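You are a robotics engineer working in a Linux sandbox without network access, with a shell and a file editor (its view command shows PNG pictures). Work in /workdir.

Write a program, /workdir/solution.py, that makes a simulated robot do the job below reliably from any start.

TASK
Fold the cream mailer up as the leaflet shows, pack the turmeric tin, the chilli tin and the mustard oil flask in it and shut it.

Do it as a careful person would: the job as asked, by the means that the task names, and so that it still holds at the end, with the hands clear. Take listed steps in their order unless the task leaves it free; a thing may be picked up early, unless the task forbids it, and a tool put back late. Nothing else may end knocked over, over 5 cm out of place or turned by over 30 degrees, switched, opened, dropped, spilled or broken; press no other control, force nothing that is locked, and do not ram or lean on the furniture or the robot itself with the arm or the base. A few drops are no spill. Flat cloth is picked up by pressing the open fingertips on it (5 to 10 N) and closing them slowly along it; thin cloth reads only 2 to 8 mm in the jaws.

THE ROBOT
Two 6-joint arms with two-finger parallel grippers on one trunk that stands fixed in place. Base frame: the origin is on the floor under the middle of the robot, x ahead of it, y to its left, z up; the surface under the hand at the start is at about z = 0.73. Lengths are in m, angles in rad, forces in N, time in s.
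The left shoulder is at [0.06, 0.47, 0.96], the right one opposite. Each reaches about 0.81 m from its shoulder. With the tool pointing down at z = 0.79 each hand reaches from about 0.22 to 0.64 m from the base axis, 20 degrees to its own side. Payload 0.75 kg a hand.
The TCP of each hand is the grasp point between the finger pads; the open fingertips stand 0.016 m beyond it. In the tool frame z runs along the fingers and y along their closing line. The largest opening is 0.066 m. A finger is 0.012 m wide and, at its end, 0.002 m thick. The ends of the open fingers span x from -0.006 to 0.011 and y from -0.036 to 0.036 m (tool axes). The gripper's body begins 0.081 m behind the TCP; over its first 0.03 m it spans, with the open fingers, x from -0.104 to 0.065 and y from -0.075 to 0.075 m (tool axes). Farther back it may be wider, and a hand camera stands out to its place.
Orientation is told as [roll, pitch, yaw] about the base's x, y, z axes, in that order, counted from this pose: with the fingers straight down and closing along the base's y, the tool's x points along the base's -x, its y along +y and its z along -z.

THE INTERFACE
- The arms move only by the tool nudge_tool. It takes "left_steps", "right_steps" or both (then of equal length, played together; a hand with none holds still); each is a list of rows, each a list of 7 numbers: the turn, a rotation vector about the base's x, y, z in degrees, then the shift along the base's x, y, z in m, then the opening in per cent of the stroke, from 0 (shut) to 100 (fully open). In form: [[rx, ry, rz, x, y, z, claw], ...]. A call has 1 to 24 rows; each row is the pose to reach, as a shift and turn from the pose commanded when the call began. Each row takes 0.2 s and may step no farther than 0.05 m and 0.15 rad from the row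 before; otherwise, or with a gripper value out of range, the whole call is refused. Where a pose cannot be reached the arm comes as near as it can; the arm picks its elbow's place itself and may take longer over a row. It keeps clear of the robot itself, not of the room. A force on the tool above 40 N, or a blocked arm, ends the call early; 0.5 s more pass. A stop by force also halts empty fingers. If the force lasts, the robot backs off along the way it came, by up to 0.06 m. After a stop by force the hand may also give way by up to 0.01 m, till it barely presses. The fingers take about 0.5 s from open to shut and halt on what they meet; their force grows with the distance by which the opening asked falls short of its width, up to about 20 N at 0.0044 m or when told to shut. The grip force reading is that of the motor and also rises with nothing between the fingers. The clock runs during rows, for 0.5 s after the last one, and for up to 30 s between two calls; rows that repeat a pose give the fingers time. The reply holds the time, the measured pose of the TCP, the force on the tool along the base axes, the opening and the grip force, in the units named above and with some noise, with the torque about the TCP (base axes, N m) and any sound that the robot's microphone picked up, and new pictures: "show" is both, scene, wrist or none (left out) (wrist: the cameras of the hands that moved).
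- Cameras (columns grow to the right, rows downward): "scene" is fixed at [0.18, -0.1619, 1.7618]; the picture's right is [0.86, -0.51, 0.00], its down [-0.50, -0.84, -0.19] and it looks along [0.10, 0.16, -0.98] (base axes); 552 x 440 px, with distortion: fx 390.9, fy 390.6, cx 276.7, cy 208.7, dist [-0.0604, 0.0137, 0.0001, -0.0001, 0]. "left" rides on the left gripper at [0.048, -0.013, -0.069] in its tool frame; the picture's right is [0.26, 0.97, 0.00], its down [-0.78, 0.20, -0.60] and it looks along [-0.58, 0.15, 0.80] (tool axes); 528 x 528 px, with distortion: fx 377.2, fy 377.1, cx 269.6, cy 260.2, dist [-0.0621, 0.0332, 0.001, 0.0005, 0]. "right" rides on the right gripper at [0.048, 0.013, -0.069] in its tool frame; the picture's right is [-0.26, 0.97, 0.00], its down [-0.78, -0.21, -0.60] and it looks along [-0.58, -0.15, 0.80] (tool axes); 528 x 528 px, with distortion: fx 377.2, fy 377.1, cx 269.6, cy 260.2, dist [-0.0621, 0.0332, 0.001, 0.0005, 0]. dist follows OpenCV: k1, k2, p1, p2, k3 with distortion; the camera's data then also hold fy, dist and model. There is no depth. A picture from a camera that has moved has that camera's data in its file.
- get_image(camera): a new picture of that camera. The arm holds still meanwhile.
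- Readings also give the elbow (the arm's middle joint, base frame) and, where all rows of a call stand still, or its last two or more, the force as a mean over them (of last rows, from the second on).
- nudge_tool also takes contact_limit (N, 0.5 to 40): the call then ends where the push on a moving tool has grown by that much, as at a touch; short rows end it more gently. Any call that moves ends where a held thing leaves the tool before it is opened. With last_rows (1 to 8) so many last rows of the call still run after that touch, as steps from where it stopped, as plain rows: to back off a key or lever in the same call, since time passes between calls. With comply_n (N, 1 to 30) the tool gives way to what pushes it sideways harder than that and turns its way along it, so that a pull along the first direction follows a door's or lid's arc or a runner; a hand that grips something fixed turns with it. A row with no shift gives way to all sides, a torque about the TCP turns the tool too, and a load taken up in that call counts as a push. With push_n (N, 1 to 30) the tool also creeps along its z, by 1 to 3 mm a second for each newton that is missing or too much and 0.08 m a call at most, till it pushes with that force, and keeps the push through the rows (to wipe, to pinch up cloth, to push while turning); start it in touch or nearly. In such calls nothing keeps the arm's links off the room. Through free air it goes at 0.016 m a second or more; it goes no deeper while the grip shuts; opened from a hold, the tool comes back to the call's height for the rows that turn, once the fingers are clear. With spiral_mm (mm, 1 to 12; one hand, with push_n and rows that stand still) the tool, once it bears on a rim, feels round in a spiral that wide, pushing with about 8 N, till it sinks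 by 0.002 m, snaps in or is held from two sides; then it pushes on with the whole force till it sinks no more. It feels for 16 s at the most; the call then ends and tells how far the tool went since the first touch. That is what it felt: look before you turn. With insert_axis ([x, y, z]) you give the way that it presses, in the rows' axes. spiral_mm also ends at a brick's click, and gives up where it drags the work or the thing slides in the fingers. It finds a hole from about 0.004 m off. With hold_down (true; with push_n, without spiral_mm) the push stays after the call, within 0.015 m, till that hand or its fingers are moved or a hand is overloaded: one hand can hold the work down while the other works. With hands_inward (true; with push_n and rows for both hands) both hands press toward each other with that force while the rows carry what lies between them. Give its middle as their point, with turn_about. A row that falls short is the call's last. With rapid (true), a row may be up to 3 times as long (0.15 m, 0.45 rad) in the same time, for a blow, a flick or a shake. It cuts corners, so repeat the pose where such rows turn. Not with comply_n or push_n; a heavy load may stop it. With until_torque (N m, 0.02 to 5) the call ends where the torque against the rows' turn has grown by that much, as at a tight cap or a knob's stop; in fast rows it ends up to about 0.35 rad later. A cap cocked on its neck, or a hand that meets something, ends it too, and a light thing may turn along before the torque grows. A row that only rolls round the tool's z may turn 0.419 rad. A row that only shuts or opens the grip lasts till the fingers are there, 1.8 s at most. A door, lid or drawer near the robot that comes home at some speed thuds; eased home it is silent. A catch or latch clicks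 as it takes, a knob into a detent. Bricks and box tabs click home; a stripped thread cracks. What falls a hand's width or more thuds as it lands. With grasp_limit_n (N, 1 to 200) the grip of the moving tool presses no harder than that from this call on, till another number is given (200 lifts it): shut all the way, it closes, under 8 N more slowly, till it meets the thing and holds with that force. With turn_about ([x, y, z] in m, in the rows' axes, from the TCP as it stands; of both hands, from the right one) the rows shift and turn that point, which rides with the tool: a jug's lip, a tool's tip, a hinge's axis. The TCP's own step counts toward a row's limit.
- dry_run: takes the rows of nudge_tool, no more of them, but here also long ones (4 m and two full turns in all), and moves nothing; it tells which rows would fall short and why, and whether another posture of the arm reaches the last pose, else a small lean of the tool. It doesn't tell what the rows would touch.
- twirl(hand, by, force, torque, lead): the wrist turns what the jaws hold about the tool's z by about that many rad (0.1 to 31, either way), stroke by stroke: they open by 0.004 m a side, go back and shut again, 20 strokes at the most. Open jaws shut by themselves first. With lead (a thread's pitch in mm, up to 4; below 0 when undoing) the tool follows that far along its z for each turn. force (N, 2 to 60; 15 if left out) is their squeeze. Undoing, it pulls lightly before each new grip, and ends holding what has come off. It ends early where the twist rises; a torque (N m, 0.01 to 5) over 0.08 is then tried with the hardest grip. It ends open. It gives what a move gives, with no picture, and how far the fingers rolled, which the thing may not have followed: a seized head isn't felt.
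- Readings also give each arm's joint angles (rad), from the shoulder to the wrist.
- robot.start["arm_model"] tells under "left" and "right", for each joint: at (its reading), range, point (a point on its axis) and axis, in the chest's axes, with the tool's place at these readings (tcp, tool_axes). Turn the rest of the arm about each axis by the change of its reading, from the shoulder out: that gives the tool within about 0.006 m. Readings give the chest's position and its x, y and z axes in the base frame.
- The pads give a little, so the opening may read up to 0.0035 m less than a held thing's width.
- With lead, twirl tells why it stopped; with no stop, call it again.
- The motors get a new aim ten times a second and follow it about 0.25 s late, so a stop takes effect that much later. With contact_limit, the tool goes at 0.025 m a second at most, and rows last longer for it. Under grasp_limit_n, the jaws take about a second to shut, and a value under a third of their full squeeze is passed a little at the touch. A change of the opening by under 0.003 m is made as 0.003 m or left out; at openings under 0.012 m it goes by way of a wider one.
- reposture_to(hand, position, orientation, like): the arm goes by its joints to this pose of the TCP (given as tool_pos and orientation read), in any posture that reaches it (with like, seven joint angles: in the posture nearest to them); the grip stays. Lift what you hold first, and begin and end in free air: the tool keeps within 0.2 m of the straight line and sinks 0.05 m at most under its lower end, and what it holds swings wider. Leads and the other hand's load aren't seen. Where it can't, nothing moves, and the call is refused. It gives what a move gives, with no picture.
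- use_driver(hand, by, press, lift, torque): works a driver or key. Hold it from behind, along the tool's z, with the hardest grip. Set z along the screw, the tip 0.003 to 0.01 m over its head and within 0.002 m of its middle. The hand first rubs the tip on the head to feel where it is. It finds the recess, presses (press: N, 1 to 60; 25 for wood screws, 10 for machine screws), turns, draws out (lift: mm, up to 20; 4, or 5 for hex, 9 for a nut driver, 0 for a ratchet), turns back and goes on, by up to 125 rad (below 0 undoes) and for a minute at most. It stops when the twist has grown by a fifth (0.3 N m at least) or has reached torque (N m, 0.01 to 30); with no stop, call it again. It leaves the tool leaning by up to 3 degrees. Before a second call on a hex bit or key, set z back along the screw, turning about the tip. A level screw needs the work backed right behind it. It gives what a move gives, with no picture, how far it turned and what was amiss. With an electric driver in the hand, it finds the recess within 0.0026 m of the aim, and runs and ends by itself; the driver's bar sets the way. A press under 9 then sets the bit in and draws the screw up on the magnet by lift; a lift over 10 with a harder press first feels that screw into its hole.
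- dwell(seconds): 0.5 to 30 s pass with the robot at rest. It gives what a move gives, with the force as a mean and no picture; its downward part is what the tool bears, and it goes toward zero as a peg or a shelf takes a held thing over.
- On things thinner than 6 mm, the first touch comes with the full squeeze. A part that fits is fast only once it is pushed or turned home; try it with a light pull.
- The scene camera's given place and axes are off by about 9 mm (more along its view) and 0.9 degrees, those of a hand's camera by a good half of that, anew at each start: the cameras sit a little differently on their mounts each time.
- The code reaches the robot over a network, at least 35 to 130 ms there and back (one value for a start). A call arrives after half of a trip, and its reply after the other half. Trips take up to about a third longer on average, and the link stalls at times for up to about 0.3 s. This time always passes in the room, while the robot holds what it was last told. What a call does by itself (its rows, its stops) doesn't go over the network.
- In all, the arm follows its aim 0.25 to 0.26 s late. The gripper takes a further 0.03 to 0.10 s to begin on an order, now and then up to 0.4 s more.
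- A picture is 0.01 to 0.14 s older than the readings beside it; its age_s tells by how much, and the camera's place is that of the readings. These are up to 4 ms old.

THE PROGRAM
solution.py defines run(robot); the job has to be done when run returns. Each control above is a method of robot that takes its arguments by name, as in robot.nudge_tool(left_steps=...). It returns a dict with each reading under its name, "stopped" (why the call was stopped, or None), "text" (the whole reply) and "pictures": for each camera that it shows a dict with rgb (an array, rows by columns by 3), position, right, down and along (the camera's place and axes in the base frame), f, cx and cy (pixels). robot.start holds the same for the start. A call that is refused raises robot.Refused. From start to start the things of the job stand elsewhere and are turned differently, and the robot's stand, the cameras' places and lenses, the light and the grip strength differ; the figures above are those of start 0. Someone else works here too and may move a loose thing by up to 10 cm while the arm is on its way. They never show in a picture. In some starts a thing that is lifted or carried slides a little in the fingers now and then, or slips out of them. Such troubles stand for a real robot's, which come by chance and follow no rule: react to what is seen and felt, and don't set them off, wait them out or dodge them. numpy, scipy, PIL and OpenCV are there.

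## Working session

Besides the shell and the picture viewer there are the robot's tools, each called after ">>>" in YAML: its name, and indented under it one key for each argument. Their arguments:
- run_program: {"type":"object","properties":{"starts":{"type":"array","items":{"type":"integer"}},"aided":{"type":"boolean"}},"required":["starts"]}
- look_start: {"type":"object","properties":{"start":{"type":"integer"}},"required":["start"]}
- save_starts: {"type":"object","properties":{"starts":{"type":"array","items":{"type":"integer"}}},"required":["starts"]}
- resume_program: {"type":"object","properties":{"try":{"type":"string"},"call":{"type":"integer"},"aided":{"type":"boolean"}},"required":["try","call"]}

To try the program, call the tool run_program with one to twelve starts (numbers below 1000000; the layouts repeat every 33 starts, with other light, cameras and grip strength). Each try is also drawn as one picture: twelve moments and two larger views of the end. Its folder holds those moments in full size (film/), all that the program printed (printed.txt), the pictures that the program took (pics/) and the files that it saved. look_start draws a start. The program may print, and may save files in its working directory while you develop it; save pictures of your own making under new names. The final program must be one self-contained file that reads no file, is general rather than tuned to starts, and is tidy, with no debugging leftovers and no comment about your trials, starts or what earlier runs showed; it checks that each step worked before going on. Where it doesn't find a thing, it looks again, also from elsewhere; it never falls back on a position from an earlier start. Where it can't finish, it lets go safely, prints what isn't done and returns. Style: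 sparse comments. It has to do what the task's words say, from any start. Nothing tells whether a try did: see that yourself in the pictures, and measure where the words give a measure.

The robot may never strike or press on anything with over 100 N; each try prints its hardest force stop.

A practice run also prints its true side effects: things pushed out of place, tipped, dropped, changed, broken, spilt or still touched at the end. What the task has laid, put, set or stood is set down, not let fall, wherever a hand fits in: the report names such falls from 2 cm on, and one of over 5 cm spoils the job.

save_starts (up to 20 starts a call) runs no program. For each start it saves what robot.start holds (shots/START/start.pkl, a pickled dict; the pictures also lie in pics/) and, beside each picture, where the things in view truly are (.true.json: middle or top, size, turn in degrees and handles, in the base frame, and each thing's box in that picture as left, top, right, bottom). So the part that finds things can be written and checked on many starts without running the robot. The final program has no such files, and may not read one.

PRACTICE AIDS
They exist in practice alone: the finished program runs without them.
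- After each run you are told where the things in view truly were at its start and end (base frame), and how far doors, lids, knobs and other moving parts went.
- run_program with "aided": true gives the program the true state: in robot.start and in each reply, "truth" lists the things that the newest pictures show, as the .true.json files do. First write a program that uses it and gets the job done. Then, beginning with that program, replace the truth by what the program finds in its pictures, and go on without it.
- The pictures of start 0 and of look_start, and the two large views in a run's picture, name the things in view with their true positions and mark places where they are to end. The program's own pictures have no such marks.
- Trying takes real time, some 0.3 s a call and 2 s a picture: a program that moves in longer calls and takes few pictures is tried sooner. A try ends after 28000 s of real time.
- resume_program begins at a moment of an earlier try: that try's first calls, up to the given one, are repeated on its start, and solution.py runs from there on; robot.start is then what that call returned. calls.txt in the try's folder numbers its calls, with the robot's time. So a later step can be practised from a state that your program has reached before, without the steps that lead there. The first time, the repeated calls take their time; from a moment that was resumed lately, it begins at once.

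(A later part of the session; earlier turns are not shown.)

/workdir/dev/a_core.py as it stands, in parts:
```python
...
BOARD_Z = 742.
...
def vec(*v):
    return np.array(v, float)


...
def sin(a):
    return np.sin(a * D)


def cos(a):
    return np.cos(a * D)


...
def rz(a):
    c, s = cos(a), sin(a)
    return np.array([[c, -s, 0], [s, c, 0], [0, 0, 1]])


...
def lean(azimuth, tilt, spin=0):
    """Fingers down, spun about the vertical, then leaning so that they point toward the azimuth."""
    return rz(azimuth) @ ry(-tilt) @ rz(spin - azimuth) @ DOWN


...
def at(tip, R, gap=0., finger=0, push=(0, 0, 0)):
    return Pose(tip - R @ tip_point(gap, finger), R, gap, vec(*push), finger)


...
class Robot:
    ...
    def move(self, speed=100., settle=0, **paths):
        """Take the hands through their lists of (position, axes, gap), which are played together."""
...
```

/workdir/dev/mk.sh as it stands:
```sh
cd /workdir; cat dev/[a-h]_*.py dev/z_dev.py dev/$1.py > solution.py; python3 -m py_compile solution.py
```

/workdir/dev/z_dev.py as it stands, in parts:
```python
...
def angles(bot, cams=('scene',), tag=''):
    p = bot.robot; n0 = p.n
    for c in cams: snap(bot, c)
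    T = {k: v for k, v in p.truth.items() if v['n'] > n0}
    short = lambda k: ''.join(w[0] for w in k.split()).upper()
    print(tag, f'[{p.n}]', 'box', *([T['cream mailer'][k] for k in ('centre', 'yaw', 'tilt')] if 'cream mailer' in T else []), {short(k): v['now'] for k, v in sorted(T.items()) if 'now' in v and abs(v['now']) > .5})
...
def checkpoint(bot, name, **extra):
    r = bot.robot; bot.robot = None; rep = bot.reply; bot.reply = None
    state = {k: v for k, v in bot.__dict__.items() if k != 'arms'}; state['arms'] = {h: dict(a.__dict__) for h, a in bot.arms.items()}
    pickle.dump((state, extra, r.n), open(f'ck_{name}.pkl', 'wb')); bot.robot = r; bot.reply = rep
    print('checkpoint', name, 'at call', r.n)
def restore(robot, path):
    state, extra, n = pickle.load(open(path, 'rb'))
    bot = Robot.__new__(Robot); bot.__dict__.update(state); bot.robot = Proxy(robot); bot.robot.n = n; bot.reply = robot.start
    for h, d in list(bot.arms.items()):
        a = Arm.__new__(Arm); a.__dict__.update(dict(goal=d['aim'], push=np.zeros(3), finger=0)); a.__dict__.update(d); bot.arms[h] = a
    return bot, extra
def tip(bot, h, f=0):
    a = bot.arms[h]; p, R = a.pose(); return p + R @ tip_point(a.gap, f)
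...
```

>>> resume_program:
  try: "006_start0"
  call: 33
  aided: true

```text
start 0: the program ran to its end; ended at 77 s after 18 calls; force stops 0; side effects: kit box is still touched; picture: runs/015_start0/film.png
truly, at the start (base frame, m): cream mailer middle [0.348, -0.02, 0.743], turned -90.0 degrees; turmeric tin middle [0.337, 0.279, 0.755], turned 24.0 degrees; cream mailer inside top [0.352, -0.02, 0.744], turned -90.0 degrees; chilli tin middle [0.468, 0.283, 0.755], turned 62.0 degrees; mustard oil flask middle [0.382, -0.343, 0.752], turned 34.0 degrees; cream mailer left inner wall middle [0.348, 0.153, 0.743], turned to -0.0 degrees (shut 90.0, open 0.0); cream mailer left wall top middle [0.348, 0.125, 0.743], turned to -0.0 degrees (shut 90.0, open 0.0); cream mailer left outer wall middle [0.348, 0.097, 0.743], turned to 0.0 degrees (shut 90.0, open 0.0); cream mailer right outer wall middle [0.348, -0.137, 0.743], turned to 0.0 degrees (shut 90.0, open 0.0); cream mailer left front ear middle [0.273, 0.09, 0.743], turned to -0.0 degrees (shut 90.0, open 0.0); cream mailer right wall top middle [0.348, -0.165, 0.743], turned to -0.0 degrees (shut 90.0, open 0.0); cream mailer right front ear middle [0.273, -0.13, 0.743], turned to -0.0 degrees (shut 90.0, open 0.0); cream mailer right inner wall middle [0.348, -0.193, 0.743], turned to -0.0 degrees (shut 90.0, open 0.0); cream mailer right back ear middle [0.423, -0.13, 0.743], turned to 0.0 degrees (shut 90.0, open 0.0); cream mailer left back ear middle [0.423, 0.09, 0.743], turned to 0.0 degrees (shut 90.0, open 0.0); cream mailer front wall middle [0.271, -0.02, 0.743], turned to 0.0 degrees (shut 90.0, open 0.0)
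truly, at the end (base frame, m): cream mailer middle [0.348, -0.019, 0.743], turned -90.0 degrees; turmeric tin middle [0.337, 0.279, 0.755], turned 24.0 degrees; cream mailer inside top [0.352, -0.019, 0.744], turned -90.0 degrees; chilli tin middle [0.468, 0.283, 0.755], turned 62.0 degrees; mustard oil flask middle [0.382, -0.343, 0.752], turned 34.0 degrees; cream mailer front wall middle [0.271, -0.02, 0.743], turned to 1.1 degrees (shut 90.0, open 0.0); blue styling board middle [0.413, -0.02, 0.736], turned -90.0 degrees; cream mailer back wall middle [0.425, -0.019, 0.743], turned to 0.0 degrees (shut 90.0, open 0.0); cream mailer left outer wall middle [0.348, 0.098, 0.743], turned to 0.0 degrees (shut 90.0, open 0.0); cream mailer right front ear middle [0.272, -0.13, 0.743], turned to -0.0 degrees (shut 90.0, open 0.0); cream mailer left back ear middle [0.423, 0.091, 0.743], turned to 0.0 degrees (shut 90.0, open 0.0); cream mailer left wall top middle [0.348, 0.126, 0.743], turned to -0.0 degrees (shut 90.0, open 0.0); cream mailer lid middle [0.501, -0.019, 0.743], turned to -0.0 degrees (shut 90.0, open 0.0); cream mailer right outer wall middle [0.348, -0.136, 0.743], turned to 0.0 degrees (shut 90.0, open 0.0); cream mailer left front ear middle [0.272, 0.091, 0.743], turned to 0.0 degrees (shut 90.0, open 0.0); cream mailer right back ear middle [0.423, -0.13, 0.743], turned to 0.0 degrees (shut 90.0, open 0.0)
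truly, parts that move: cream mailer left inner wall turns from 90 (shut) to 0 (open) degrees: -0 at the start, -0 to -0 on the way, -0 at the end; cream mailer left wall top turns from 90 (shut) to 0 (open) degrees: -0 at the start, -0 to -0 on the way, -0 at the end; cream mailer left outer wall turns from 90 (shut) to 0 (open) degrees: 0 at the start, 0 to 0 on the way, 0 at the end; cream mailer right outer wall turns from 90 (shut) to 0 (open) degrees: 0 at the start, 0 to 0 on the way, 0 at the end; cream mailer left front ear turns from 90 (shut) to 0 (open) degrees: -0 at the start, -0 to -0 on the way, 0 at the end; cream mailer right wall top turns from 90 (shut) to 0 (open) degrees: -0 at the start, -0 to -0 on the way, -0 at the end; cream mailer right front ear turns from 90 (shut) to 0 (open) degrees: -0 at the start, -0 to -0 on the way, -0 at the end; cream mailer right inner wall turns from 90 (shut) to 0 (open) degrees: -0 at the start, -0 to -0 on the way, -0 at the end
above R [-109.2  -17.4   12.8] [1.  1.3 1.5]
down R [-110.1  -19.2    0.1] [0.1 0.8 6.1]
push R [-101.7  -19.4    0.6] [-6.4 -4.   1.5]
right a 10 R [-94.8 -20.    9.9] [ 1.   1.6 -2.1]
 [39] box [0.348, -0.02, 0.743] -90.0 0 {'FW': 1.1}
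right a 20 R [-93.  -20.5  16.1] [-0.3  0.5 -2.8]
 [41] box [0.348, -0.02, 0.743] -90.0 0 {'FW': 1.1}
right a 30 R [-89.7 -20.2  24.9] [-1.2 -0.2 -2.9]
 [43] box [0.348, -0.02, 0.743] -90.0 0 {'FW': 1.1}
right a 45 R [-82.6 -20.4  34.5] [-0.5  0.3 -2.8]
 [45] box [0.348, -0.02, 0.743] -90.0 0 {'FW': 1.1}
right a 60 R [-74.4 -21.4  40.8] [-0.3 -0.4 -2.1]
 [47] box [0.348, -0.02, 0.743] -90.0 0 {'FW': 1.1}
checkpoint a at call 47
released [49] box [0.348, -0.02, 0.743] -90.0 0 {'FW': 1.1}
later [51] box [0.348, -0.019, 0.743] -90.0 0 {'FW': 1.1}
checkpoint b at call 51
```

```bash
cd /workdir; cat > dev/e7.py <<'EOF'
def run(robot):
    bot, ex = restore(robot, '/workdir/runs/006_start0/ck_cal.pkl'); place = ex['place']
    B = lambda x, y, z: rz(place[2]) @ vec(x, y, z) + [place[0], place[1], BOARD_Z]
    iB = lambda p: rz(place[2]).T @ (p - [place[0], place[1], BOARD_Z])
    def st(tag): print(tag, 'R', iB(tip(bot, 'right', -1)).round(1), bot.arms['right'].force, end=' ')
    RL = lean(-90, 38, 0); RR = lean(0, 4, -90); Y = -18
    arc = lambda a, r, f=0, y=Y: at(B(-51 - r * cos(a), y, r * sin(a)), RR, 66, -1, (f * cos(a), 0, -f * sin(a)))
    bot.move(left=[at(B(25, 15, 80), RL), at(B(25, 15, 10), RL)], right=[at(B(-109, Y, 80), RR, 66, -1), at(B(-109, Y, 10), RR, 66, -1)], settle=2)
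    bot.move(left=[at(B(25, 15, 2), RL), at(B(25, 15, 2), RL, push=(0, 0, -18))], right=at(B(-109, Y, 0), RR, 66, -1, (0, 0, -2)), speed=25, settle=1)
    bot.move(right=[at(B(-103, Y, 0), RR, 66, -1, (2, 0, -2)), at(B(-103, Y, 0), RR, 66, -1, (4, 0, -2)), at(B(-103, Y, 0), RR, 66, -1, (12, 0, -3))], speed=15, settle=2); st('push')
    checkpoint(bot, 'a', place=place)
    for a in (0, 3, 6, 9, 12, 16, 20, 30, 45, 60):
        bot.move(right=arc(a, 52, 12), speed=30, settle=1); st(f'a {a}')
        angles(bot, ['left'])
    checkpoint(bot, 'b', place=place)
    bot.move(right=[arc(58, 70), arc(20, 70)], speed=40, settle=1)
    angles(bot, ['right'], 'released')
    bot.robot.dwell(seconds=10)
    angles(bot, ['right'], 'later')
    checkpoint(bot, 'c', place=place)
EOF
sh dev/mk.sh e7
```

```text
(no output)
```

>>> resume_program:
  try: "006_start0"
  call: 33
  aided: true

```text
start 0: the program ran to its end; ended at 81 s after 28 calls; force stops 0; side effects: kit box is still touched; picture: runs/016_start0/film.png
truly, at the start (base frame, m): cream mailer middle [0.348, -0.02, 0.743], turned -90.0 degrees; turmeric tin middle [0.337, 0.279, 0.755], turned 24.0 degrees; cream mailer inside top [0.352, -0.02, 0.744], turned -90.0 degrees; chilli tin middle [0.468, 0.283, 0.755], turned 62.0 degrees; mustard oil flask middle [0.382, -0.343, 0.752], turned 34.0 degrees; cream mailer left inner wall middle [0.348, 0.153, 0.743], turned to -0.0 degrees (shut 90.0, open 0.0); cream mailer left wall top middle [0.348, 0.125, 0.743], turned to -0.0 degrees (shut 90.0, open 0.0); cream mailer left outer wall middle [0.348, 0.097, 0.743], turned to 0.0 degrees (shut 90.0, open 0.0); cream mailer right outer wall middle [0.348, -0.137, 0.743], turned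 to 0.0 degrees (shut 90.0, open 0.0); cream mailer left front ear middle [0.273, 0.09, 0.743], turned to -0.0 degrees (shut 90.0, open 0.0); cream mailer right wall top middle [0.348, -0.165, 0.743], turned to -0.0 degrees (shut 90.0, open 0.0); cream mailer right front ear middle [0.273, -0.13, 0.743], turned to -0.0 degrees (shut 90.0, open 0.0); cream mailer right inner wall middle [0.348, -0.193, 0.743], turned to -0.0 degrees (shut 90.0, open 0.0); cream mailer right back ear middle [0.423, -0.13, 0.743], turned to 0.0 degrees (shut 90.0, open 0.0); cream mailer left back ear middle [0.423, 0.09, 0.743], turned to 0.0 degrees (shut 90.0, open 0.0); cream mailer front wall middle [0.271, -0.02, 0.743], turned to 0.0 degrees (shut 90.0, open 0.0)
truly, at the end (base frame, m): cream mailer middle [0.35, -0.019, 0.743], turned -89.0 degrees; turmeric tin middle [0.337, 0.279, 0.755], turned 24.0 degrees; cream mailer inside top [0.354, -0.019, 0.744], turned -89.0 degrees; chilli tin middle [0.468, 0.283, 0.755], turned 62.0 degrees; mustard oil flask middle [0.382, -0.343, 0.752], turned 34.0 degrees; cream mailer front wall middle [0.274, -0.02, 0.743], turned to 0.1 degrees (shut 90.0, open 0.0); blue styling board middle [0.413, -0.02, 0.736], turned -90.0 degrees; cream mailer back wall middle [0.427, -0.018, 0.743], turned to 0.1 degrees (shut 90.0, open 0.0); cream mailer left outer wall middle [0.349, 0.098, 0.743], turned to 0.4 degrees (shut 90.0, open 0.0); cream mailer right front ear middle [0.276, -0.13, 0.743], turned to 0.0 degrees (shut 90.0, open 0.0); cream mailer left back ear middle [0.424, 0.093, 0.743], turned to 0.1 degrees (shut 90.0, open 0.0); cream mailer left wall top middle [0.348, 0.126, 0.743], turned to 0.1 degrees (shut 90.0, open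 0.0); cream mailer lid middle [0.503, -0.017, 0.743], turned to -0.1 degrees (shut 90.0, open 0.0); cream mailer left front ear middle [0.274, 0.091, 0.743], turned to 0.1 degrees (shut 90.0, open 0.0); cream mailer right outer wall middle [0.352, -0.136, 0.743], turned to 0.3 degrees (shut 90.0, open 0.0); cream mailer right back ear middle [0.427, -0.128, 0.743], turned to 0.1 degrees (shut 90.0, open 0.0)
truly, parts that move: cream mailer left inner wall turns from 90 (shut) to 0 (open) degrees: -0 at the start, -0 to -0 on the way, -0 at the end; cream mailer left wall top turns from 90 (shut) to 0 (open) degrees: -0 at the start, -0 to 0.1 on the way, 0.1 at the end; cream mailer left outer wall turns from 90 (shut) to 0 (open) degrees: 0 at the start, 0 to 0.4 on the way, 0.4 at the end; cream mailer right outer wall turns from 90 (shut) to 0 (open) degrees: 0 at the start, 0 to 0.3 on the way, 0.3 at the end; cream mailer left front ear turns from 90 (shut) to 0 (open) degrees: -0 at the start, -0 to 0.1 on the way, 0.1 at the end; cream mailer right wall top turns from 90 (shut) to 0 (open) degrees: -0 at the start, -0 to -0 on the way, -0 at the end; cream mailer right front ear turns from 90 (shut) to 0 (open) degrees: -0 at the start, -0 to -0 on the way, 0 at the end; cream mailer right inner wall turns from 90 (shut) to 0 (open) degrees: -0 at the start, -0 to -0 on the way, -0 at the end
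push R [-78.2 -23.5   3.4] [-0.7 -2.5  0.2] checkpoint a at call 37
a 0 R [-76.7 -22.2   3.9] [-0.3 -0.2 -1.7]  [39] box [0.351, -0.019, 0.743] -89.0 0 {}
a 3 R [-76.8 -22.9   5.5] [ 0.4  1.8 -2. ]  [41] box [0.351, -0.019, 0.743] -89.0 0 {}
a 6 R [-76.6 -22.3   8.8] [ 1.9  2.6 -2.6]  [43] box [0.351, -0.019, 0.743] -89.0 0 {}
a 9 R [-76.8 -23.1   9.8] [ 1.1  1.9 -2.5]  [45] box [0.351, -0.019, 0.743] -89.0 0 {}
a 12 R [-76.4 -22.7  11.8] [ 0.   1.4 -2.2]  [47] box [0.351, -0.019, 0.743] -89.0 0 {}
a 16 R [-77.3 -24.8  14. ] [ 0.   0.8 -3.4]  [49] box [0.351, -0.019, 0.743] -89.0 0 {}
a 20 R [-77.2 -24.7  17.1] [ 0.3  0.8 -2.2]  [51] box [0.351, -0.019, 0.743] -89.0 0 {}
a 30 R [-75.8 -27.3  22. ] [ 0.5 -1.1 -2.3]  [53] box [0.351, -0.019, 0.743] -89.0 0 {}
a 45 R [-72.6 -27.7  28.6] [-0.2 -0.6 -3.5]  [55] box [0.351, -0.019, 0.743] -89.0 0 {}
a 60 R [-66.6 -28.5  35.8] [-1.3 -2.3  1.2]  [57] box [0.351, -0.019, 0.743] -89.0 0 {}
checkpoint b at call 57
released [59] box [0.35, -0.019, 0.743] -89.0 0 {}
later [61] box [0.35, -0.019, 0.743] -89.0 0 {}
checkpoint c at call 61
```

```bash
cd /workdir; cat > dev/e7.py <<'EOF'
def run(robot):
    bot, ex = restore(robot, '/workdir/runs/006_start0/ck_cal.pkl'); place = ex['place']
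    B = lambda x, y, z: rz(place[2]) @ vec(x, y, z) + [place[0], place[1], BOARD_Z]
    iB = lambda p: rz(place[2]).T @ (p - [place[0], place[1], BOARD_Z])
    def st(tag): print(tag, 'R', iB(tip(bot, 'right', -1)).round(1), bot.arms['right'].force, end=' ')
    RL = lean(-90, 25, 0); RR = lean(90, 4, 0); X = -72
    arc = lambda a, r, f=0, dz=0: at(B(X, -88 - r * cos(a), r * sin(a)), RR, 66, -1, (0, f * cos(a), -f * sin(a) - dz))
    bot.move(left=[at(B(X, 50, 80), RL), at(B(X, 50, 10), RL)], right=[at(B(X, -141, 80), RR, 66, -1), at(B(X, -141, 10), RR, 66, -1)], settle=2)
    bot.move(left=[at(B(X, 50, 2), RL), at(B(X, 50, 2), RL, push=(0, 0, -12))], right=arc(0, 53, 0, 3), speed=25, settle=1)
    bot.move(right=[arc(0, 47.5, 2, 3), arc(0, 47.5, 5, 3)], speed=15, settle=2); st('push')
    checkpoint(bot, 'a', place=place)
    for a in (3, 8, 14, 22, 30, 45, 60):
        bot.move(right=arc(a, 47.5, 5), speed=30, settle=1); st(f'a {a}')
        angles(bot, ['right'])
    checkpoint(bot, 'b', place=place)
    bot.move(right=[arc(58, 65), arc(20, 65)], speed=40, settle=1)
    angles(bot, ['right'], 'released')
    bot.robot.dwell(seconds=10)
    angles(bot, ['right'], 'later')
    checkpoint(bot, 'c', place=place)
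EOF
sh dev/mk.sh e7
```

```text
(no output)
```

>>> resume_program:
  try: "006_start0"
  call: 33
  aided: true

```text
start 0: the program ran to its end; ended at 77 s after 21 calls; force stops 0; side effects: kit box front is still touched; picture: runs/017_start0/film.png
truly, at the start (base frame, m): cream mailer middle [0.348, -0.02, 0.743], turned -90.0 degrees; turmeric tin middle [0.337, 0.279, 0.755], turned 24.0 degrees; cream mailer inside top [0.352, -0.02, 0.744], turned -90.0 degrees; chilli tin middle [0.468, 0.283, 0.755], turned 62.0 degrees; mustard oil flask middle [0.382, -0.343, 0.752], turned 34.0 degrees; cream mailer left inner wall middle [0.348, 0.153, 0.743], turned to -0.0 degrees (shut 90.0, open 0.0); cream mailer left wall top middle [0.348, 0.125, 0.743], turned to -0.0 degrees (shut 90.0, open 0.0); cream mailer left outer wall middle [0.348, 0.097, 0.743], turned to 0.0 degrees (shut 90.0, open 0.0); cream mailer right outer wall middle [0.348, -0.137, 0.743], turned to 0.0 degrees (shut 90.0, open 0.0); cream mailer left front ear middle [0.273, 0.09, 0.743], turned to -0.0 degrees (shut 90.0, open 0.0); cream mailer right wall top middle [0.348, -0.165, 0.743], turned to -0.0 degrees (shut 90.0, open 0.0); cream mailer right front ear middle [0.273, -0.13, 0.743], turned to -0.0 degrees (shut 90.0, open 0.0); cream mailer right inner wall middle [0.348, -0.193, 0.743], turned to -0.0 degrees (shut 90.0, open 0.0); cream mailer right back ear middle [0.423, -0.13, 0.743], turned to 0.0 degrees (shut 90.0, open 0.0); cream mailer left back ear middle [0.423, 0.09, 0.743], turned to 0.0 degrees (shut 90.0, open 0.0); cream mailer front wall middle [0.271, -0.02, 0.743], turned to 0.0 degrees (shut 90.0, open 0.0)
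truly, at the end (base frame, m): cream mailer middle [0.348, -0.018, 0.743], turned -90.0 degrees; turmeric tin middle [0.337, 0.279, 0.755], turned 24.0 degrees; cream mailer inside top [0.352, -0.018, 0.744], turned -90.0 degrees; chilli tin middle [0.468, 0.283, 0.755], turned 62.0 degrees; mustard oil flask middle [0.382, -0.343, 0.752], turned 34.0 degrees; cream mailer right front ear middle [0.273, -0.127, 0.753], turned to 25.7 degrees (shut 90.0, open 0.0); cream mailer left front ear middle [0.272, 0.092, 0.743], turned to 0.0 degrees (shut 90.0, open 0.0); cream mailer front wall middle [0.271, -0.019, 0.743], turned to 0.0 degrees (shut 90.0, open 0.0); cream mailer right outer wall middle [0.348, -0.135, 0.743], turned to 0.0 degrees (shut 90.0, open 0.0); cream mailer right wall top middle [0.348, -0.164, 0.743], turned to -0.0 degrees (shut 90.0, open 0.0); cream mailer left outer wall middle [0.347, 0.099, 0.743], turned to 0.0 degrees (shut 90.0, open 0.0); cream mailer right inner wall middle [0.348, -0.191, 0.743], turned to -0.0 degrees (shut 90.0, open 0.0); cream mailer left inner wall middle [0.347, 0.155, 0.743], turned to -0.0 degrees (shut 90.0, open 0.0); blue styling board middle [0.413, -0.02, 0.736], turned -90.0 degrees; cream mailer right back ear middle [0.424, -0.128, 0.743], turned to 0.0 degrees (shut 90.0, open 0.0); cream mailer left back ear middle [0.423, 0.092, 0.743], turned to -0.0 degrees (shut 90.0, open 0.0)
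truly, parts that move: cream mailer left inner wall turns from 90 (shut) to 0 (open) degrees: -0 at the start, -0 to -0 on the way, -0 at the end; cream mailer left wall top turns from 90 (shut) to 0 (open) degrees: -0 at the start, -0 to -0 on the way, -0 at the end; cream mailer left outer wall turns from 90 (shut) to 0 (open) degrees: 0 at the start, 0 to 0 on the way, 0 at the end; cream mailer right outer wall turns from 90 (shut) to 0 (open) degrees: 0 at the start, 0 to 0 on the way, 0 at the end; cream mailer left front ear turns from 90 (shut) to 0 (open) degrees: -0 at the start, -0 to -0 on the way, 0 at the end; cream mailer right wall top turns from 90 (shut) to 0 (open) degrees: -0 at the start, -0 to -0 on the way, -0 at the end; cream mailer right front ear turns from 90 (shut) to 0 (open) degrees: -0 at the start, -0 to 58.1 on the way, 25.7 at the end; cream mailer right inner wall turns from 90 (shut) to 0 (open) degrees: -0 at the start, -0 to -0 on the way, -0 at the end
push R [ -72.6 -135.2    0.9] [ -2.9 -11.3   0.1] checkpoint a at call 36
a 3 R [ -72.4 -134.8    2.2] [-0.4 -7.6 -3. ]  [38] box [0.348, -0.019, 0.743] -90.0 0 {'RFE': 2.2}
a 8 R [ -72.7 -134.5    5.2] [-1.  -6.7 -2.6]  [40] box [0.348, -0.019, 0.743] -90.0 0 {'RFE': 5.6}
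a 14 R [ -72.6 -133.7    9.7] [-1.2 -6.5 -1.9]  [42] box [0.348, -0.019, 0.743] -90.0 0 {'RFE': 11.5}
a 22 R [ -72.3 -132.3   16. ] [-0.3 -5.3 -2.4]  [44] box [0.348, -0.019, 0.743] -90.0 0 {'RFE': 19.3}
a 30 R [ -72.7 -128.9   23. ] [-0.8 -4.4 -1. ]  [46] box [0.348, -0.019, 0.743] -90.0 0 {'RFE': 28.8}
a 45 R [ -72.5 -121.6   33.2] [-0.9 -4.4  0. ]  [48] box [0.348, -0.019, 0.743] -90.0 0 {'RFE': 43.9}
a 60 R [ -72.3 -112.5   40.8] [-1.8 -6.4  4.3]  [50] box [0.348, -0.019, 0.743] -90.0 0 {'RFE': 58.1}
checkpoint b at call 50
released [52] box [0.348, -0.019, 0.743] -90.0 0 {'RFE': 25.7}
later [54] box [0.348, -0.018, 0.743] -90.0 0 {'RFE': 25.7}
checkpoint c at call 54
```

```bash
cd /workdir; cat > dev/e7.py <<'EOF'
def run(robot):
    bot, ex = restore(robot, '/workdir/runs/017_start0/ck_c.pkl'); place = ex['place']
    B = lambda x, y, z: rz(place[2]) @ vec(x, y + 1.5, z) + [place[0], place[1], BOARD_Z]
    iB = lambda p: rz(place[2]).T @ (p - [place[0], place[1], BOARD_Z])
    def st(tag): print(tag, 'R', iB(tip(bot, 'right', -1)).round(1), bot.arms['right'].force, end=' ')
    RR = lean(90, 35, 0); X = -72
    arc = lambda a, r: at(B(X, -88 - r * cos(a), 1 + r * sin(a)), RR, 66, -1)
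    bot.move(right=[arc(10, 65), arc(10, 42)], speed=40)
    last = 10
    for A in (75, 90, 105, 120, 135, 150, 170):
        bot.move(right=[arc(a, 40) for a in np.linspace(last, A, 7)], speed=60, settle=2); st(f'A {A}')
        angles(bot, ['right'])
        last = A - 55
        bot.move(right=[arc(a, 40) for a in np.linspace(A, last, 5)], speed=60, settle=2)
        angles(bot, ['right'], '   released')
    bot.robot.dwell(seconds=30)
    angles(bot, ['right'], 'later')
    checkpoint(bot, 'c', place=place)
EOF
sh dev/mk.sh e7
```

```text
(no output)
```

>>> resume_program:
  try: "017_start0"
  call: 54
  aided: true

```text
start 0: the program ran to its end; ended at 143 s after 31 calls; force stops 0; side effects: kit box front is still touched; kit box right front ear is still touched; picture: runs/018_start0/film.png
truly, at the start (base frame, m): cream mailer middle [0.348, -0.02, 0.743], turned -90.0 degrees; turmeric tin middle [0.337, 0.279, 0.755], turned 24.0 degrees; cream mailer inside top [0.352, -0.02, 0.744], turned -90.0 degrees; chilli tin middle [0.468, 0.283, 0.755], turned 62.0 degrees; mustard oil flask middle [0.382, -0.343, 0.752], turned 34.0 degrees; cream mailer left inner wall middle [0.348, 0.153, 0.743], turned to -0.0 degrees (shut 90.0, open 0.0); cream mailer left wall top middle [0.348, 0.125, 0.743], turned to -0.0 degrees (shut 90.0, open 0.0); cream mailer left outer wall middle [0.348, 0.097, 0.743], turned to 0.0 degrees (shut 90.0, open 0.0); cream mailer right outer wall middle [0.348, -0.137, 0.743], turned to 0.0 degrees (shut 90.0, open 0.0); cream mailer left front ear middle [0.273, 0.09, 0.743], turned to -0.0 degrees (shut 90.0, open 0.0); cream mailer right wall top middle [0.348, -0.165, 0.743], turned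 to -0.0 degrees (shut 90.0, open 0.0); cream mailer right front ear middle [0.273, -0.13, 0.743], turned to -0.0 degrees (shut 90.0, open 0.0); cream mailer right inner wall middle [0.348, -0.193, 0.743], turned to -0.0 degrees (shut 90.0, open 0.0); cream mailer right back ear middle [0.423, -0.13, 0.743], turned to 0.0 degrees (shut 90.0, open 0.0); cream mailer left back ear middle [0.423, 0.09, 0.743], turned to 0.0 degrees (shut 90.0, open 0.0); cream mailer front wall middle [0.271, -0.02, 0.743], turned to 0.0 degrees (shut 90.0, open 0.0)
truly, at the end (base frame, m): cream mailer middle [0.347, -0.017, 0.743], turned -90.0 degrees; turmeric tin middle [0.337, 0.279, 0.755], turned 24.0 degrees; cream mailer inside top [0.351, -0.017, 0.744], turned -90.0 degrees; chilli tin middle [0.468, 0.283, 0.755], turned 62.0 degrees; mustard oil flask middle [0.382, -0.343, 0.752], turned 34.0 degrees; cream mailer left front ear middle [0.271, 0.093, 0.743], turned to 0.0 degrees (shut 90.0, open 0.0); cream mailer right front ear middle [0.272, -0.097, 0.763], turned to 114.7 degrees (shut 90.0, open 0.0); cream mailer front wall middle [0.271, -0.018, 0.743], turned to 0.0 degrees (shut 90.0, open 0.0); cream mailer left outer wall middle [0.347, 0.1, 0.743], turned to 0.0 degrees (shut 90.0, open 0.0); cream mailer left wall top middle [0.346, 0.128, 0.743], turned to -0.0 degrees (shut 90.0, open 0.0); cream mailer right outer wall middle [0.348, -0.134, 0.743], turned to 0.0 degrees (shut 90.0, open 0.0); cream mailer right wall top middle [0.348, -0.163, 0.743], turned to -0.0 degrees (shut 90.0, open 0.0); cream mailer left inner wall middle [0.346, 0.156, 0.743], turned to -0.0 degrees (shut 90.0, open 0.0); blue styling board middle [0.413, -0.02, 0.736],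 turned -90.0 degrees; cream mailer right inner wall middle [0.348, -0.19, 0.743], turned to -0.0 degrees (shut 90.0, open 0.0); cream mailer left back ear middle [0.422, 0.094, 0.743], turned to -0.0 degrees (shut 90.0, open 0.0)
truly, parts that move: cream mailer left inner wall turns from 90 (shut) to 0 (open) degrees: -0 at the start, -0 to -0 on the way, -0 at the end; cream mailer left wall top turns from 90 (shut) to 0 (open) degrees: -0 at the start, -0 to -0 on the way, -0 at the end; cream mailer left outer wall turns from 90 (shut) to 0 (open) degrees: 0 at the start, 0 to 0 on the way, 0 at the end; cream mailer right outer wall turns from 90 (shut) to 0 (open) degrees: 0 at the start, 0 to 0 on the way, 0 at the end; cream mailer left front ear turns from 90 (shut) to 0 (open) degrees: -0 at the start, -0 to -0 on the way, 0 at the end; cream mailer right wall top turns from 90 (shut) to 0 (open) degrees: -0 at the start, -0 to -0 on the way, -0 at the end; cream mailer right front ear turns from 90 (shut) to 0 (open) degrees: -0 at the start, -0 to 172 on the way, 114.7 at the end; cream mailer right inner wall turns from 90 (shut) to 0 (open) degrees: -0 at the start, -0 to -0 on the way, -0 at the end
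A 75 R [-71.4 -99.   38.1] [-0.7 -3.4 -0.9]  [57] box [0.348, -0.018, 0.743] -90.0 0 {'RFE': 74.3}
   released [59] box [0.348, -0.018, 0.743] -90.0 0 {'RFE': 36.3}
A 90 R [-72.4 -86.6  40.9] [-1.5 -2.9  2.3]  [61] box [0.348, -0.018, 0.743] -90.0 0 {'RFE': 92.8}
   released [63] box [0.348, -0.018, 0.743] -90.0 0 {'RFE': 46.1}
A 105 R [-71.7 -77.1  40.6] [-2.2 -2.7  2. ]  [65] box [0.348, -0.018, 0.743] -90.0 0 {'RFE': 106.0}
   released [67] box [0.348, -0.018, 0.743] -90.0 0 {'RFE': 53.6}
A 120 R [-71.4 -67.   36.3] [-2.3 -2.9  1.2]  [69] box [0.348, -0.018, 0.743] -90.0 0 {'RFE': 121.5}
   released [71] box [0.348, -0.018, 0.743] -90.0 0 {'RFE': 67.1}
A 135 R [-71.5 -58.8  29.9] [-1.7 -3.3  2.2]  [73] box [0.348, -0.018, 0.743] -90.0 0 {'RFE': 136.0}
   released [75] box [0.348, -0.018, 0.743] -90.0 0 {'RFE': 81.9}
A 150 R [-71.5 -52.3  22.3] [-1.2 -3.7  3. ]  [77] box [0.347, -0.018, 0.743] -90.0 0 {'RFE': 150.7}
   released [79] box [0.347, -0.018, 0.743] -90.0 0 {'RFE': 98.2}
A 170 R [-71.8 -46.6   8.8] [-1.7 -3.3  2.7]  [81] box [0.347, -0.018, 0.743] -90.0 0 {'RFE': 172.0}
   released [83] box [0.347, -0.018, 0.743] -90.0 0 {'RFE': 117.4}
later [85] box [0.347, -0.017, 0.743] -90.0 0 {'RFE': 114.7}
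checkpoint c at call 85
```

```bash
cd /workdir; cat > dev/e7.py <<'EOF'
def run(robot):
    bot, ex = restore(robot, '/workdir/runs/018_start0/ck_c.pkl'); place = ex['place']
    B = lambda x, y, z: rz(place[2]) @ vec(x, y + 2.5, z) + [place[0], place[1], BOARD_Z]
    RR = lean(90, 35, 0); X = -72
    arc = lambda a, r: at(B(X, -88 - r * cos(a), 1 + r * sin(a)), RR, 66, -1)
    bot.move(right=[arc(a, 40) for a in np.linspace(110, 30, 7)], speed=60, settle=2)
    angles(bot, ['right'], '   released')
    bot.robot.dwell(seconds=30)
    angles(bot, ['right'], 'later')
    bot.move(right=[arc(a, 40) for a in np.linspace(30, 170, 12)], speed=60, settle=2)
    angles(bot, ['right'], 'again')
    bot.robot.dwell(seconds=20)
    bot.move(right=[arc(a, 40) for a in np.linspace(170, 30, 12)], speed=60, settle=2)
    angles(bot, ['right'], '   released')
    bot.move(right=[arc(a, 40) for a in np.linspace(30, 170, 12)] + [at(B(X, -50, 2), RR, 66, -1, (0, 0, -10))], speed=60, settle=2)
    angles(bot, ['right'], 'pressed')
    bot.move(right=[arc(a, 40) for a in np.linspace(170, 30, 12)], speed=60, settle=2)
    angles(bot, ['right'], '   released')
    checkpoint(bot, 'c', place=place)
EOF
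sh dev/mk.sh e7
```

```text
(no output)
```

>>> resume_program:
  try: "018_start0"
  call: 85
  aided: true

```text
start 0: the program ran to its end; ended at 211 s after 13 calls; force stops 0; side effects: kit box front is still touched; picture: runs/019_start0/film.png
truly, at the start (base frame, m): cream mailer middle [0.348, -0.02, 0.743], turned -90.0 degrees; turmeric tin middle [0.337, 0.279, 0.755], turned 24.0 degrees; cream mailer inside top [0.352, -0.02, 0.744], turned -90.0 degrees; chilli tin middle [0.468, 0.283, 0.755], turned 62.0 degrees; mustard oil flask middle [0.382, -0.343, 0.752], turned 34.0 degrees; cream mailer left inner wall middle [0.348, 0.153, 0.743], turned to -0.0 degrees (shut 90.0, open 0.0); cream mailer left wall top middle [0.348, 0.125, 0.743], turned to -0.0 degrees (shut 90.0, open 0.0); cream mailer left outer wall middle [0.348, 0.097, 0.743], turned to 0.0 degrees (shut 90.0, open 0.0); cream mailer right outer wall middle [0.348, -0.137, 0.743], turned to 0.0 degrees (shut 90.0, open 0.0); cream mailer left front ear middle [0.273, 0.09, 0.743], turned to -0.0 degrees (shut 90.0, open 0.0); cream mailer right wall top middle [0.348, -0.165, 0.743], turned to -0.0 degrees (shut 90.0, open 0.0); cream mailer right front ear middle [0.273, -0.13, 0.743], turned to -0.0 degrees (shut 90.0, open 0.0); cream mailer right inner wall middle [0.348, -0.193, 0.743], turned to -0.0 degrees (shut 90.0, open 0.0); cream mailer right back ear middle [0.423, -0.13, 0.743], turned to 0.0 degrees (shut 90.0, open 0.0); cream mailer left back ear middle [0.423, 0.09, 0.743], turned to 0.0 degrees (shut 90.0, open 0.0); cream mailer front wall middle [0.271, -0.02, 0.743], turned to 0.0 degrees (shut 90.0, open 0.0)
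truly, at the end (base frame, m): cream mailer middle [0.347, -0.017, 0.743], turned -90.0 degrees; turmeric tin middle [0.337, 0.279, 0.755], turned 24.0 degrees; cream mailer inside top [0.351, -0.016, 0.744], turned -90.0 degrees; chilli tin middle [0.468, 0.283, 0.755], turned 62.0 degrees; mustard oil flask middle [0.382, -0.343, 0.752], turned 34.0 degrees; cream mailer right front ear middle [0.273, -0.1, 0.764], turned to 103.8 degrees (shut 90.0, open 0.0); cream mailer left front ear middle [0.271, 0.093, 0.743], turned to 0.1 degrees (shut 90.0, open 0.0); cream mailer front wall middle [0.271, -0.017, 0.743], turned to 0.0 degrees (shut 90.0, open 0.0); cream mailer right outer wall middle [0.348, -0.133, 0.743], turned to 0.1 degrees (shut 90.0, open 0.0); cream mailer left outer wall middle [0.346, 0.1, 0.743], turned to 0.0 degrees (shut 90.0, open 0.0); cream mailer right wall top middle [0.348, -0.162, 0.743], turned to -0.0 degrees (shut 90.0, open 0.0); cream mailer right inner wall middle [0.349, -0.189, 0.743], turned to -0.0 degrees (shut 90.0, open 0.0); cream mailer left wall top middle [0.346, 0.129, 0.743], turned to -0.0 degrees (shut 90.0, open 0.0); cream mailer left inner wall middle [0.346, 0.156, 0.743], turned to -0.0 degrees (shut 90.0, open 0.0); blue styling board middle [0.413, -0.02, 0.736], turned -90.0 degrees; cream mailer right back ear middle [0.423, -0.126, 0.743], turned to -0.0 degrees (shut 90.0, open 0.0)
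truly, parts that move: cream mailer left inner wall turns from 90 (shut) to 0 (open) degrees: -0 at the start, -0 to -0 on the way, -0 at the end; cream mailer left wall top turns from 90 (shut) to 0 (open) degrees: -0 at the start, -0 to -0 on the way, -0 at the end; cream mailer left outer wall turns from 90 (shut) to 0 (open) degrees: 0 at the start, 0 to 0 on the way, 0 at the end; cream mailer right outer wall turns from 90 (shut) to 0 (open) degrees: 0 at the start, 0 to 0.1 on the way, 0.1 at the end; cream mailer left front ear turns from 90 (shut) to 0 (open) degrees: -0 at the start, -0 to 0.1 on the way, 0.1 at the end; cream mailer right wall top turns from 90 (shut) to 0 (open) degrees: -0 at the start, -0 to -0 on the way, -0 at the end; cream mailer right front ear turns from 90 (shut) to 0 (open) degrees: -0 at the start, -0 to 172.1 on the way, 103.8 at the end; cream mailer right inner wall turns from 90 (shut) to 0 (open) degrees: -0 at the start, -0 to -0 on the way, -0 at the end
   released [87] box [0.347, -0.017, 0.743] -90.0 0 {'RFE': 90.7}
later [89] box [0.347, -0.017, 0.743] -90.0 0 {'RFE': 90.6}
again [91] box [0.347, -0.017, 0.743] -90.0 0 {'RFE': 172.0}
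   released [94] box [0.347, -0.017, 0.743] -90.0 0 {'RFE': 103.7}
pressed [96] box [0.347, -0.017, 0.743] -90.0 0 {'RFE': 172.1}
   released [98] box [0.347, -0.017, 0.743] -90.0 0 {'RFE': 103.8}
checkpoint c at call 98
```

```bash
cd /workdir; cat > dev/e7.py <<'EOF'
def run(robot):
    bot, ex = restore(robot, '/workdir/runs/006_start0/ck_cal.pkl'); place = ex['place']
    B = lambda x, y, z: rz(place[2]) @ vec(x, y, z) + [place[0], place[1], BOARD_Z]
    iB = lambda p: rz(place[2]).T @ (p - [place[0], place[1], BOARD_Z])
    def st(tag): print(tag, 'R', iB(tip(bot, 'right', -1)).round(1), bot.arms['right'].force, end=' ')
    RL = lean(-90, 38, 0); RR = lean(0, 2, -90); Y = -18
    arc = lambda a, r, f=0, dz=0: at(B(-51 - r * cos(a), Y, r * sin(a)), RR, 66, -1, (f * cos(a), 0, -f * sin(a) - dz))
    bot.move(left=[at(B(25, 15, 80), RL), at(B(25, 15, 10), RL)], right=[at(B(-109, Y, 80), RR, 66, -1), at(B(-109, Y, 10), RR, 66, -1)], settle=2)
    bot.move(left=[at(B(25, 15, 2), RL), at(B(25, 15, 2), RL, push=(0, 0, -14))], speed=25, settle=1)
    checkpoint(bot, 'a', place=place)
    for k, A in enumerate((6, 9, 12, 16, 25)):
        bot.move(right=arc(0, 58, 0, 3), speed=25, settle=1)
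        bot.move(right=[arc(0, 52, 1, 3), arc(0, 52, 3, 3)], speed=15, settle=2); st('push')
        bot.move(right=[arc(a, 52, 3) for a in np.linspace(0, A, 4)[1:]], speed=30, settle=1); st(f'a {A}')
        angles(bot, ['right'])
        bot.move(right=[arc(A, 62), arc(8, 60)], speed=40, settle=1)
        angles(bot, ['right'], '   released')
    checkpoint(bot, 'c', place=place)
EOF
sh dev/mk.sh e7
```

```text
(no output)
```

>>> resume_program:
  try: "006_start0"
  call: 33
  aided: true

```text
start 0: the program ran to its end; ended at 84 s after 33 calls; force stops 0; side effects: kit box is still touched; picture: runs/020_start0/film.png
truly, at the start (base frame, m): cream mailer middle [0.348, -0.02, 0.743], turned -90.0 degrees; turmeric tin middle [0.337, 0.279, 0.755], turned 24.0 degrees; cream mailer inside top [0.352, -0.02, 0.744], turned -90.0 degrees; chilli tin middle [0.468, 0.283, 0.755], turned 62.0 degrees; mustard oil flask middle [0.382, -0.343, 0.752], turned 34.0 degrees; cream mailer left inner wall middle [0.348, 0.153, 0.743], turned to -0.0 degrees (shut 90.0, open 0.0); cream mailer left wall top middle [0.348, 0.125, 0.743], turned to -0.0 degrees (shut 90.0, open 0.0); cream mailer left outer wall middle [0.348, 0.097, 0.743], turned to 0.0 degrees (shut 90.0, open 0.0); cream mailer right outer wall middle [0.348, -0.137, 0.743], turned to 0.0 degrees (shut 90.0, open 0.0); cream mailer left front ear middle [0.273, 0.09, 0.743], turned to -0.0 degrees (shut 90.0, open 0.0); cream mailer right wall top middle [0.348, -0.165, 0.743], turned to -0.0 degrees (shut 90.0, open 0.0); cream mailer right front ear middle [0.273, -0.13, 0.743], turned to -0.0 degrees (shut 90.0, open 0.0); cream mailer right inner wall middle [0.348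, -0.193, 0.743], turned to -0.0 degrees (shut 90.0, open 0.0); cream mailer right back ear middle [0.423, -0.13, 0.743], turned to 0.0 degrees (shut 90.0, open 0.0); cream mailer left back ear middle [0.423, 0.09, 0.743], turned to 0.0 degrees (shut 90.0, open 0.0); cream mailer front wall middle [0.271, -0.02, 0.743], turned to 0.0 degrees (shut 90.0, open 0.0)
truly, at the end (base frame, m): cream mailer middle [0.348, -0.019, 0.743], turned -90.0 degrees; turmeric tin middle [0.337, 0.279, 0.755], turned 24.0 degrees; chilli tin middle [0.468, 0.283, 0.755], turned 62.0 degrees; mustard oil flask middle [0.382, -0.343, 0.752], turned 34.0 degrees; cream mailer front wall middle [0.271, -0.019, 0.743], turned to 0.0 degrees (shut 90.0, open 0.0); blue styling board middle [0.413, -0.02, 0.736], turned -90.0 degrees; cream mailer back wall middle [0.425, -0.019, 0.743], turned to 0.0 degrees (shut 90.0, open 0.0); cream mailer right front ear middle [0.273, -0.13, 0.743], turned to 0.0 degrees (shut 90.0, open 0.0); cream mailer left outer wall middle [0.348, 0.098, 0.743], turned to 0.0 degrees (shut 90.0, open 0.0); cream mailer left back ear middle [0.423, 0.091, 0.743], turned to 0.0 degrees (shut 90.0, open 0.0); cream mailer left wall top middle [0.348, 0.126, 0.743], turned to -0.0 degrees (shut 90.0, open 0.0); cream mailer right outer wall middle [0.348, -0.136, 0.743], turned to 0.0 degrees (shut 90.0, open 0.0); cream mailer lid middle [0.501, -0.019, 0.743], turned to -0.0 degrees (shut 90.0, open 0.0); cream mailer left front ear middle [0.272, 0.091, 0.743], turned to 0.0 degrees (shut 90.0, open 0.0); cream mailer right back ear middle [0.423, -0.129, 0.743], turned to 0.0 degrees (shut 90.0, open 0.0); cream mailer right wall top middle [0.348, -0.164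, 0.743], turned to -0.0 degrees (shut 90.0, open 0.0)
truly, parts that move: cream mailer left inner wall turns from 90 (shut) to 0 (open) degrees: -0 at the start, -0 to -0 on the way, -0 at the end; cream mailer left wall top turns from 90 (shut) to 0 (open) degrees: -0 at the start, -0 to -0 on the way, -0 at the end; cream mailer left outer wall turns from 90 (shut) to 0 (open) degrees: 0 at the start, 0 to 0 on the way, 0 at the end; cream mailer right outer wall turns from 90 (shut) to 0 (open) degrees: 0 at the start, 0 to 0 on the way, 0 at the end; cream mailer left front ear turns from 90 (shut) to 0 (open) degrees: -0 at the start, -0 to -0 on the way, 0 at the end; cream mailer right wall top turns from 90 (shut) to 0 (open) degrees: -0 at the start, -0 to -0 on the way, -0 at the end; cream mailer right front ear turns from 90 (shut) to 0 (open) degrees: -0 at the start, -0 to -0 on the way, 0 at the end; cream mailer right inner wall turns from 90 (shut) to 0 (open) degrees: -0 at the start, -0 to -0 on the way, -0 at the end
checkpoint a at call 36
push R [-101.6  -19.9    0.6] [-5.9 -4.9  0.7] a 6 R [-101.5  -19.6    2.3] [-2.8 -0.3 -3.4]  [40] box [0.348, -0.02, 0.743] -90.0 0 {'FW': 2.0}
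   released [42] box [0.348, -0.02, 0.743] -90.0 0 {'FW': 1.0}
push R [-101.7  -17.9    0.3] [-4.3  0.3  0.9] a 9 R [-101.5  -17.7    5.8] [-3.   1.1 -3.6]  [46] box [0.348, -0.02, 0.743] -90.0 0 {'FW': 7.3}
   released [48] box [0.348, -0.02, 0.743] -90.0 0 {}
push R [-101.7  -17.8    0.6] [-6.  -4.3  2.5] a 12 R [-101.7  -18.4    7.7] [-3.2  0.1 -3.2]  [52] box [0.348, -0.02, 0.743] -90.0 0 {'FW': 7.9}
   released [54] box [0.348, -0.019, 0.743] -90.0 0 {}
push R [-101.7  -19.3    0.4] [-6.5 -5.7  3.6] a 16 R [-96.  -18.8  14.2] [ 0.1 -0.8 -2.5]  [58] box [0.348, -0.019, 0.743] -90.0 0 {}
   released [60] box [0.348, -0.019, 0.743] -90.0 0 {}
push R [-101.9  -18.3    0.4] [-5.9 -4.3  2.1] a 25 R [-93.3 -19.1  20.4] [-1.2  0.6 -2.3]  [64] box [0.348, -0.019, 0.743] -90.0 0 {}
   released [66] box [0.348, -0.019, 0.743] -90.0 0 {}
checkpoint c at call 66
```

```bash
cd /workdir; cat > dev/e7.py <<'EOF'
def run(robot):
    bot, ex = restore(robot, '/workdir/runs/020_start0/ck_a.pkl'); place = ex['place']
    B = lambda x, y, z: rz(place[2]) @ vec(x, y, z) + [place[0], place[1], BOARD_Z]
    iB = lambda p: rz(place[2]).T @ (p - [place[0], place[1], BOARD_Z])
    def st(tag): print(tag, 'R', iB(tip(bot, 'right', -1)).round(1), bot.arms['right'].force, end=' ')
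    RR = lean(0, 2, -90); Y = -18
    arc = lambda a, r, f=0, dz=0: at(B(-51 - r * cos(a), Y, r * sin(a)), RR, 66, -1, (f * cos(a), 0, -f * sin(a) - dz))
    for F in (6, 9):
        bot.move(right=arc(0, 58, 0, 3), speed=25, settle=1)
        bot.move(right=[arc(0, 52, 1, 3), arc(0, 52, 3, 4)] + [arc(0, 52, F, 4)] * 2, speed=15, settle=2); st(f'push {F}'); print()
        for a in (2, 5, 8, 11, 14, 18, 22, 26, 30, 36):
            bot.move(right=arc(a, 52, F), speed=30, settle=0); st(f'a {a}')
            angles(bot, ['right'])
            if abs(bot.robot.truth['front wall']['now']) < 1.5 and a > 5: break
        bot.move(right=[arc(a, 68), arc(8, 62)], speed=40, settle=1)
        angles(bot, ['right'], '   released')
    checkpoint(bot, 'c', place=place)
EOF
sh dev/mk.sh e7
```

```text
(no output)
```

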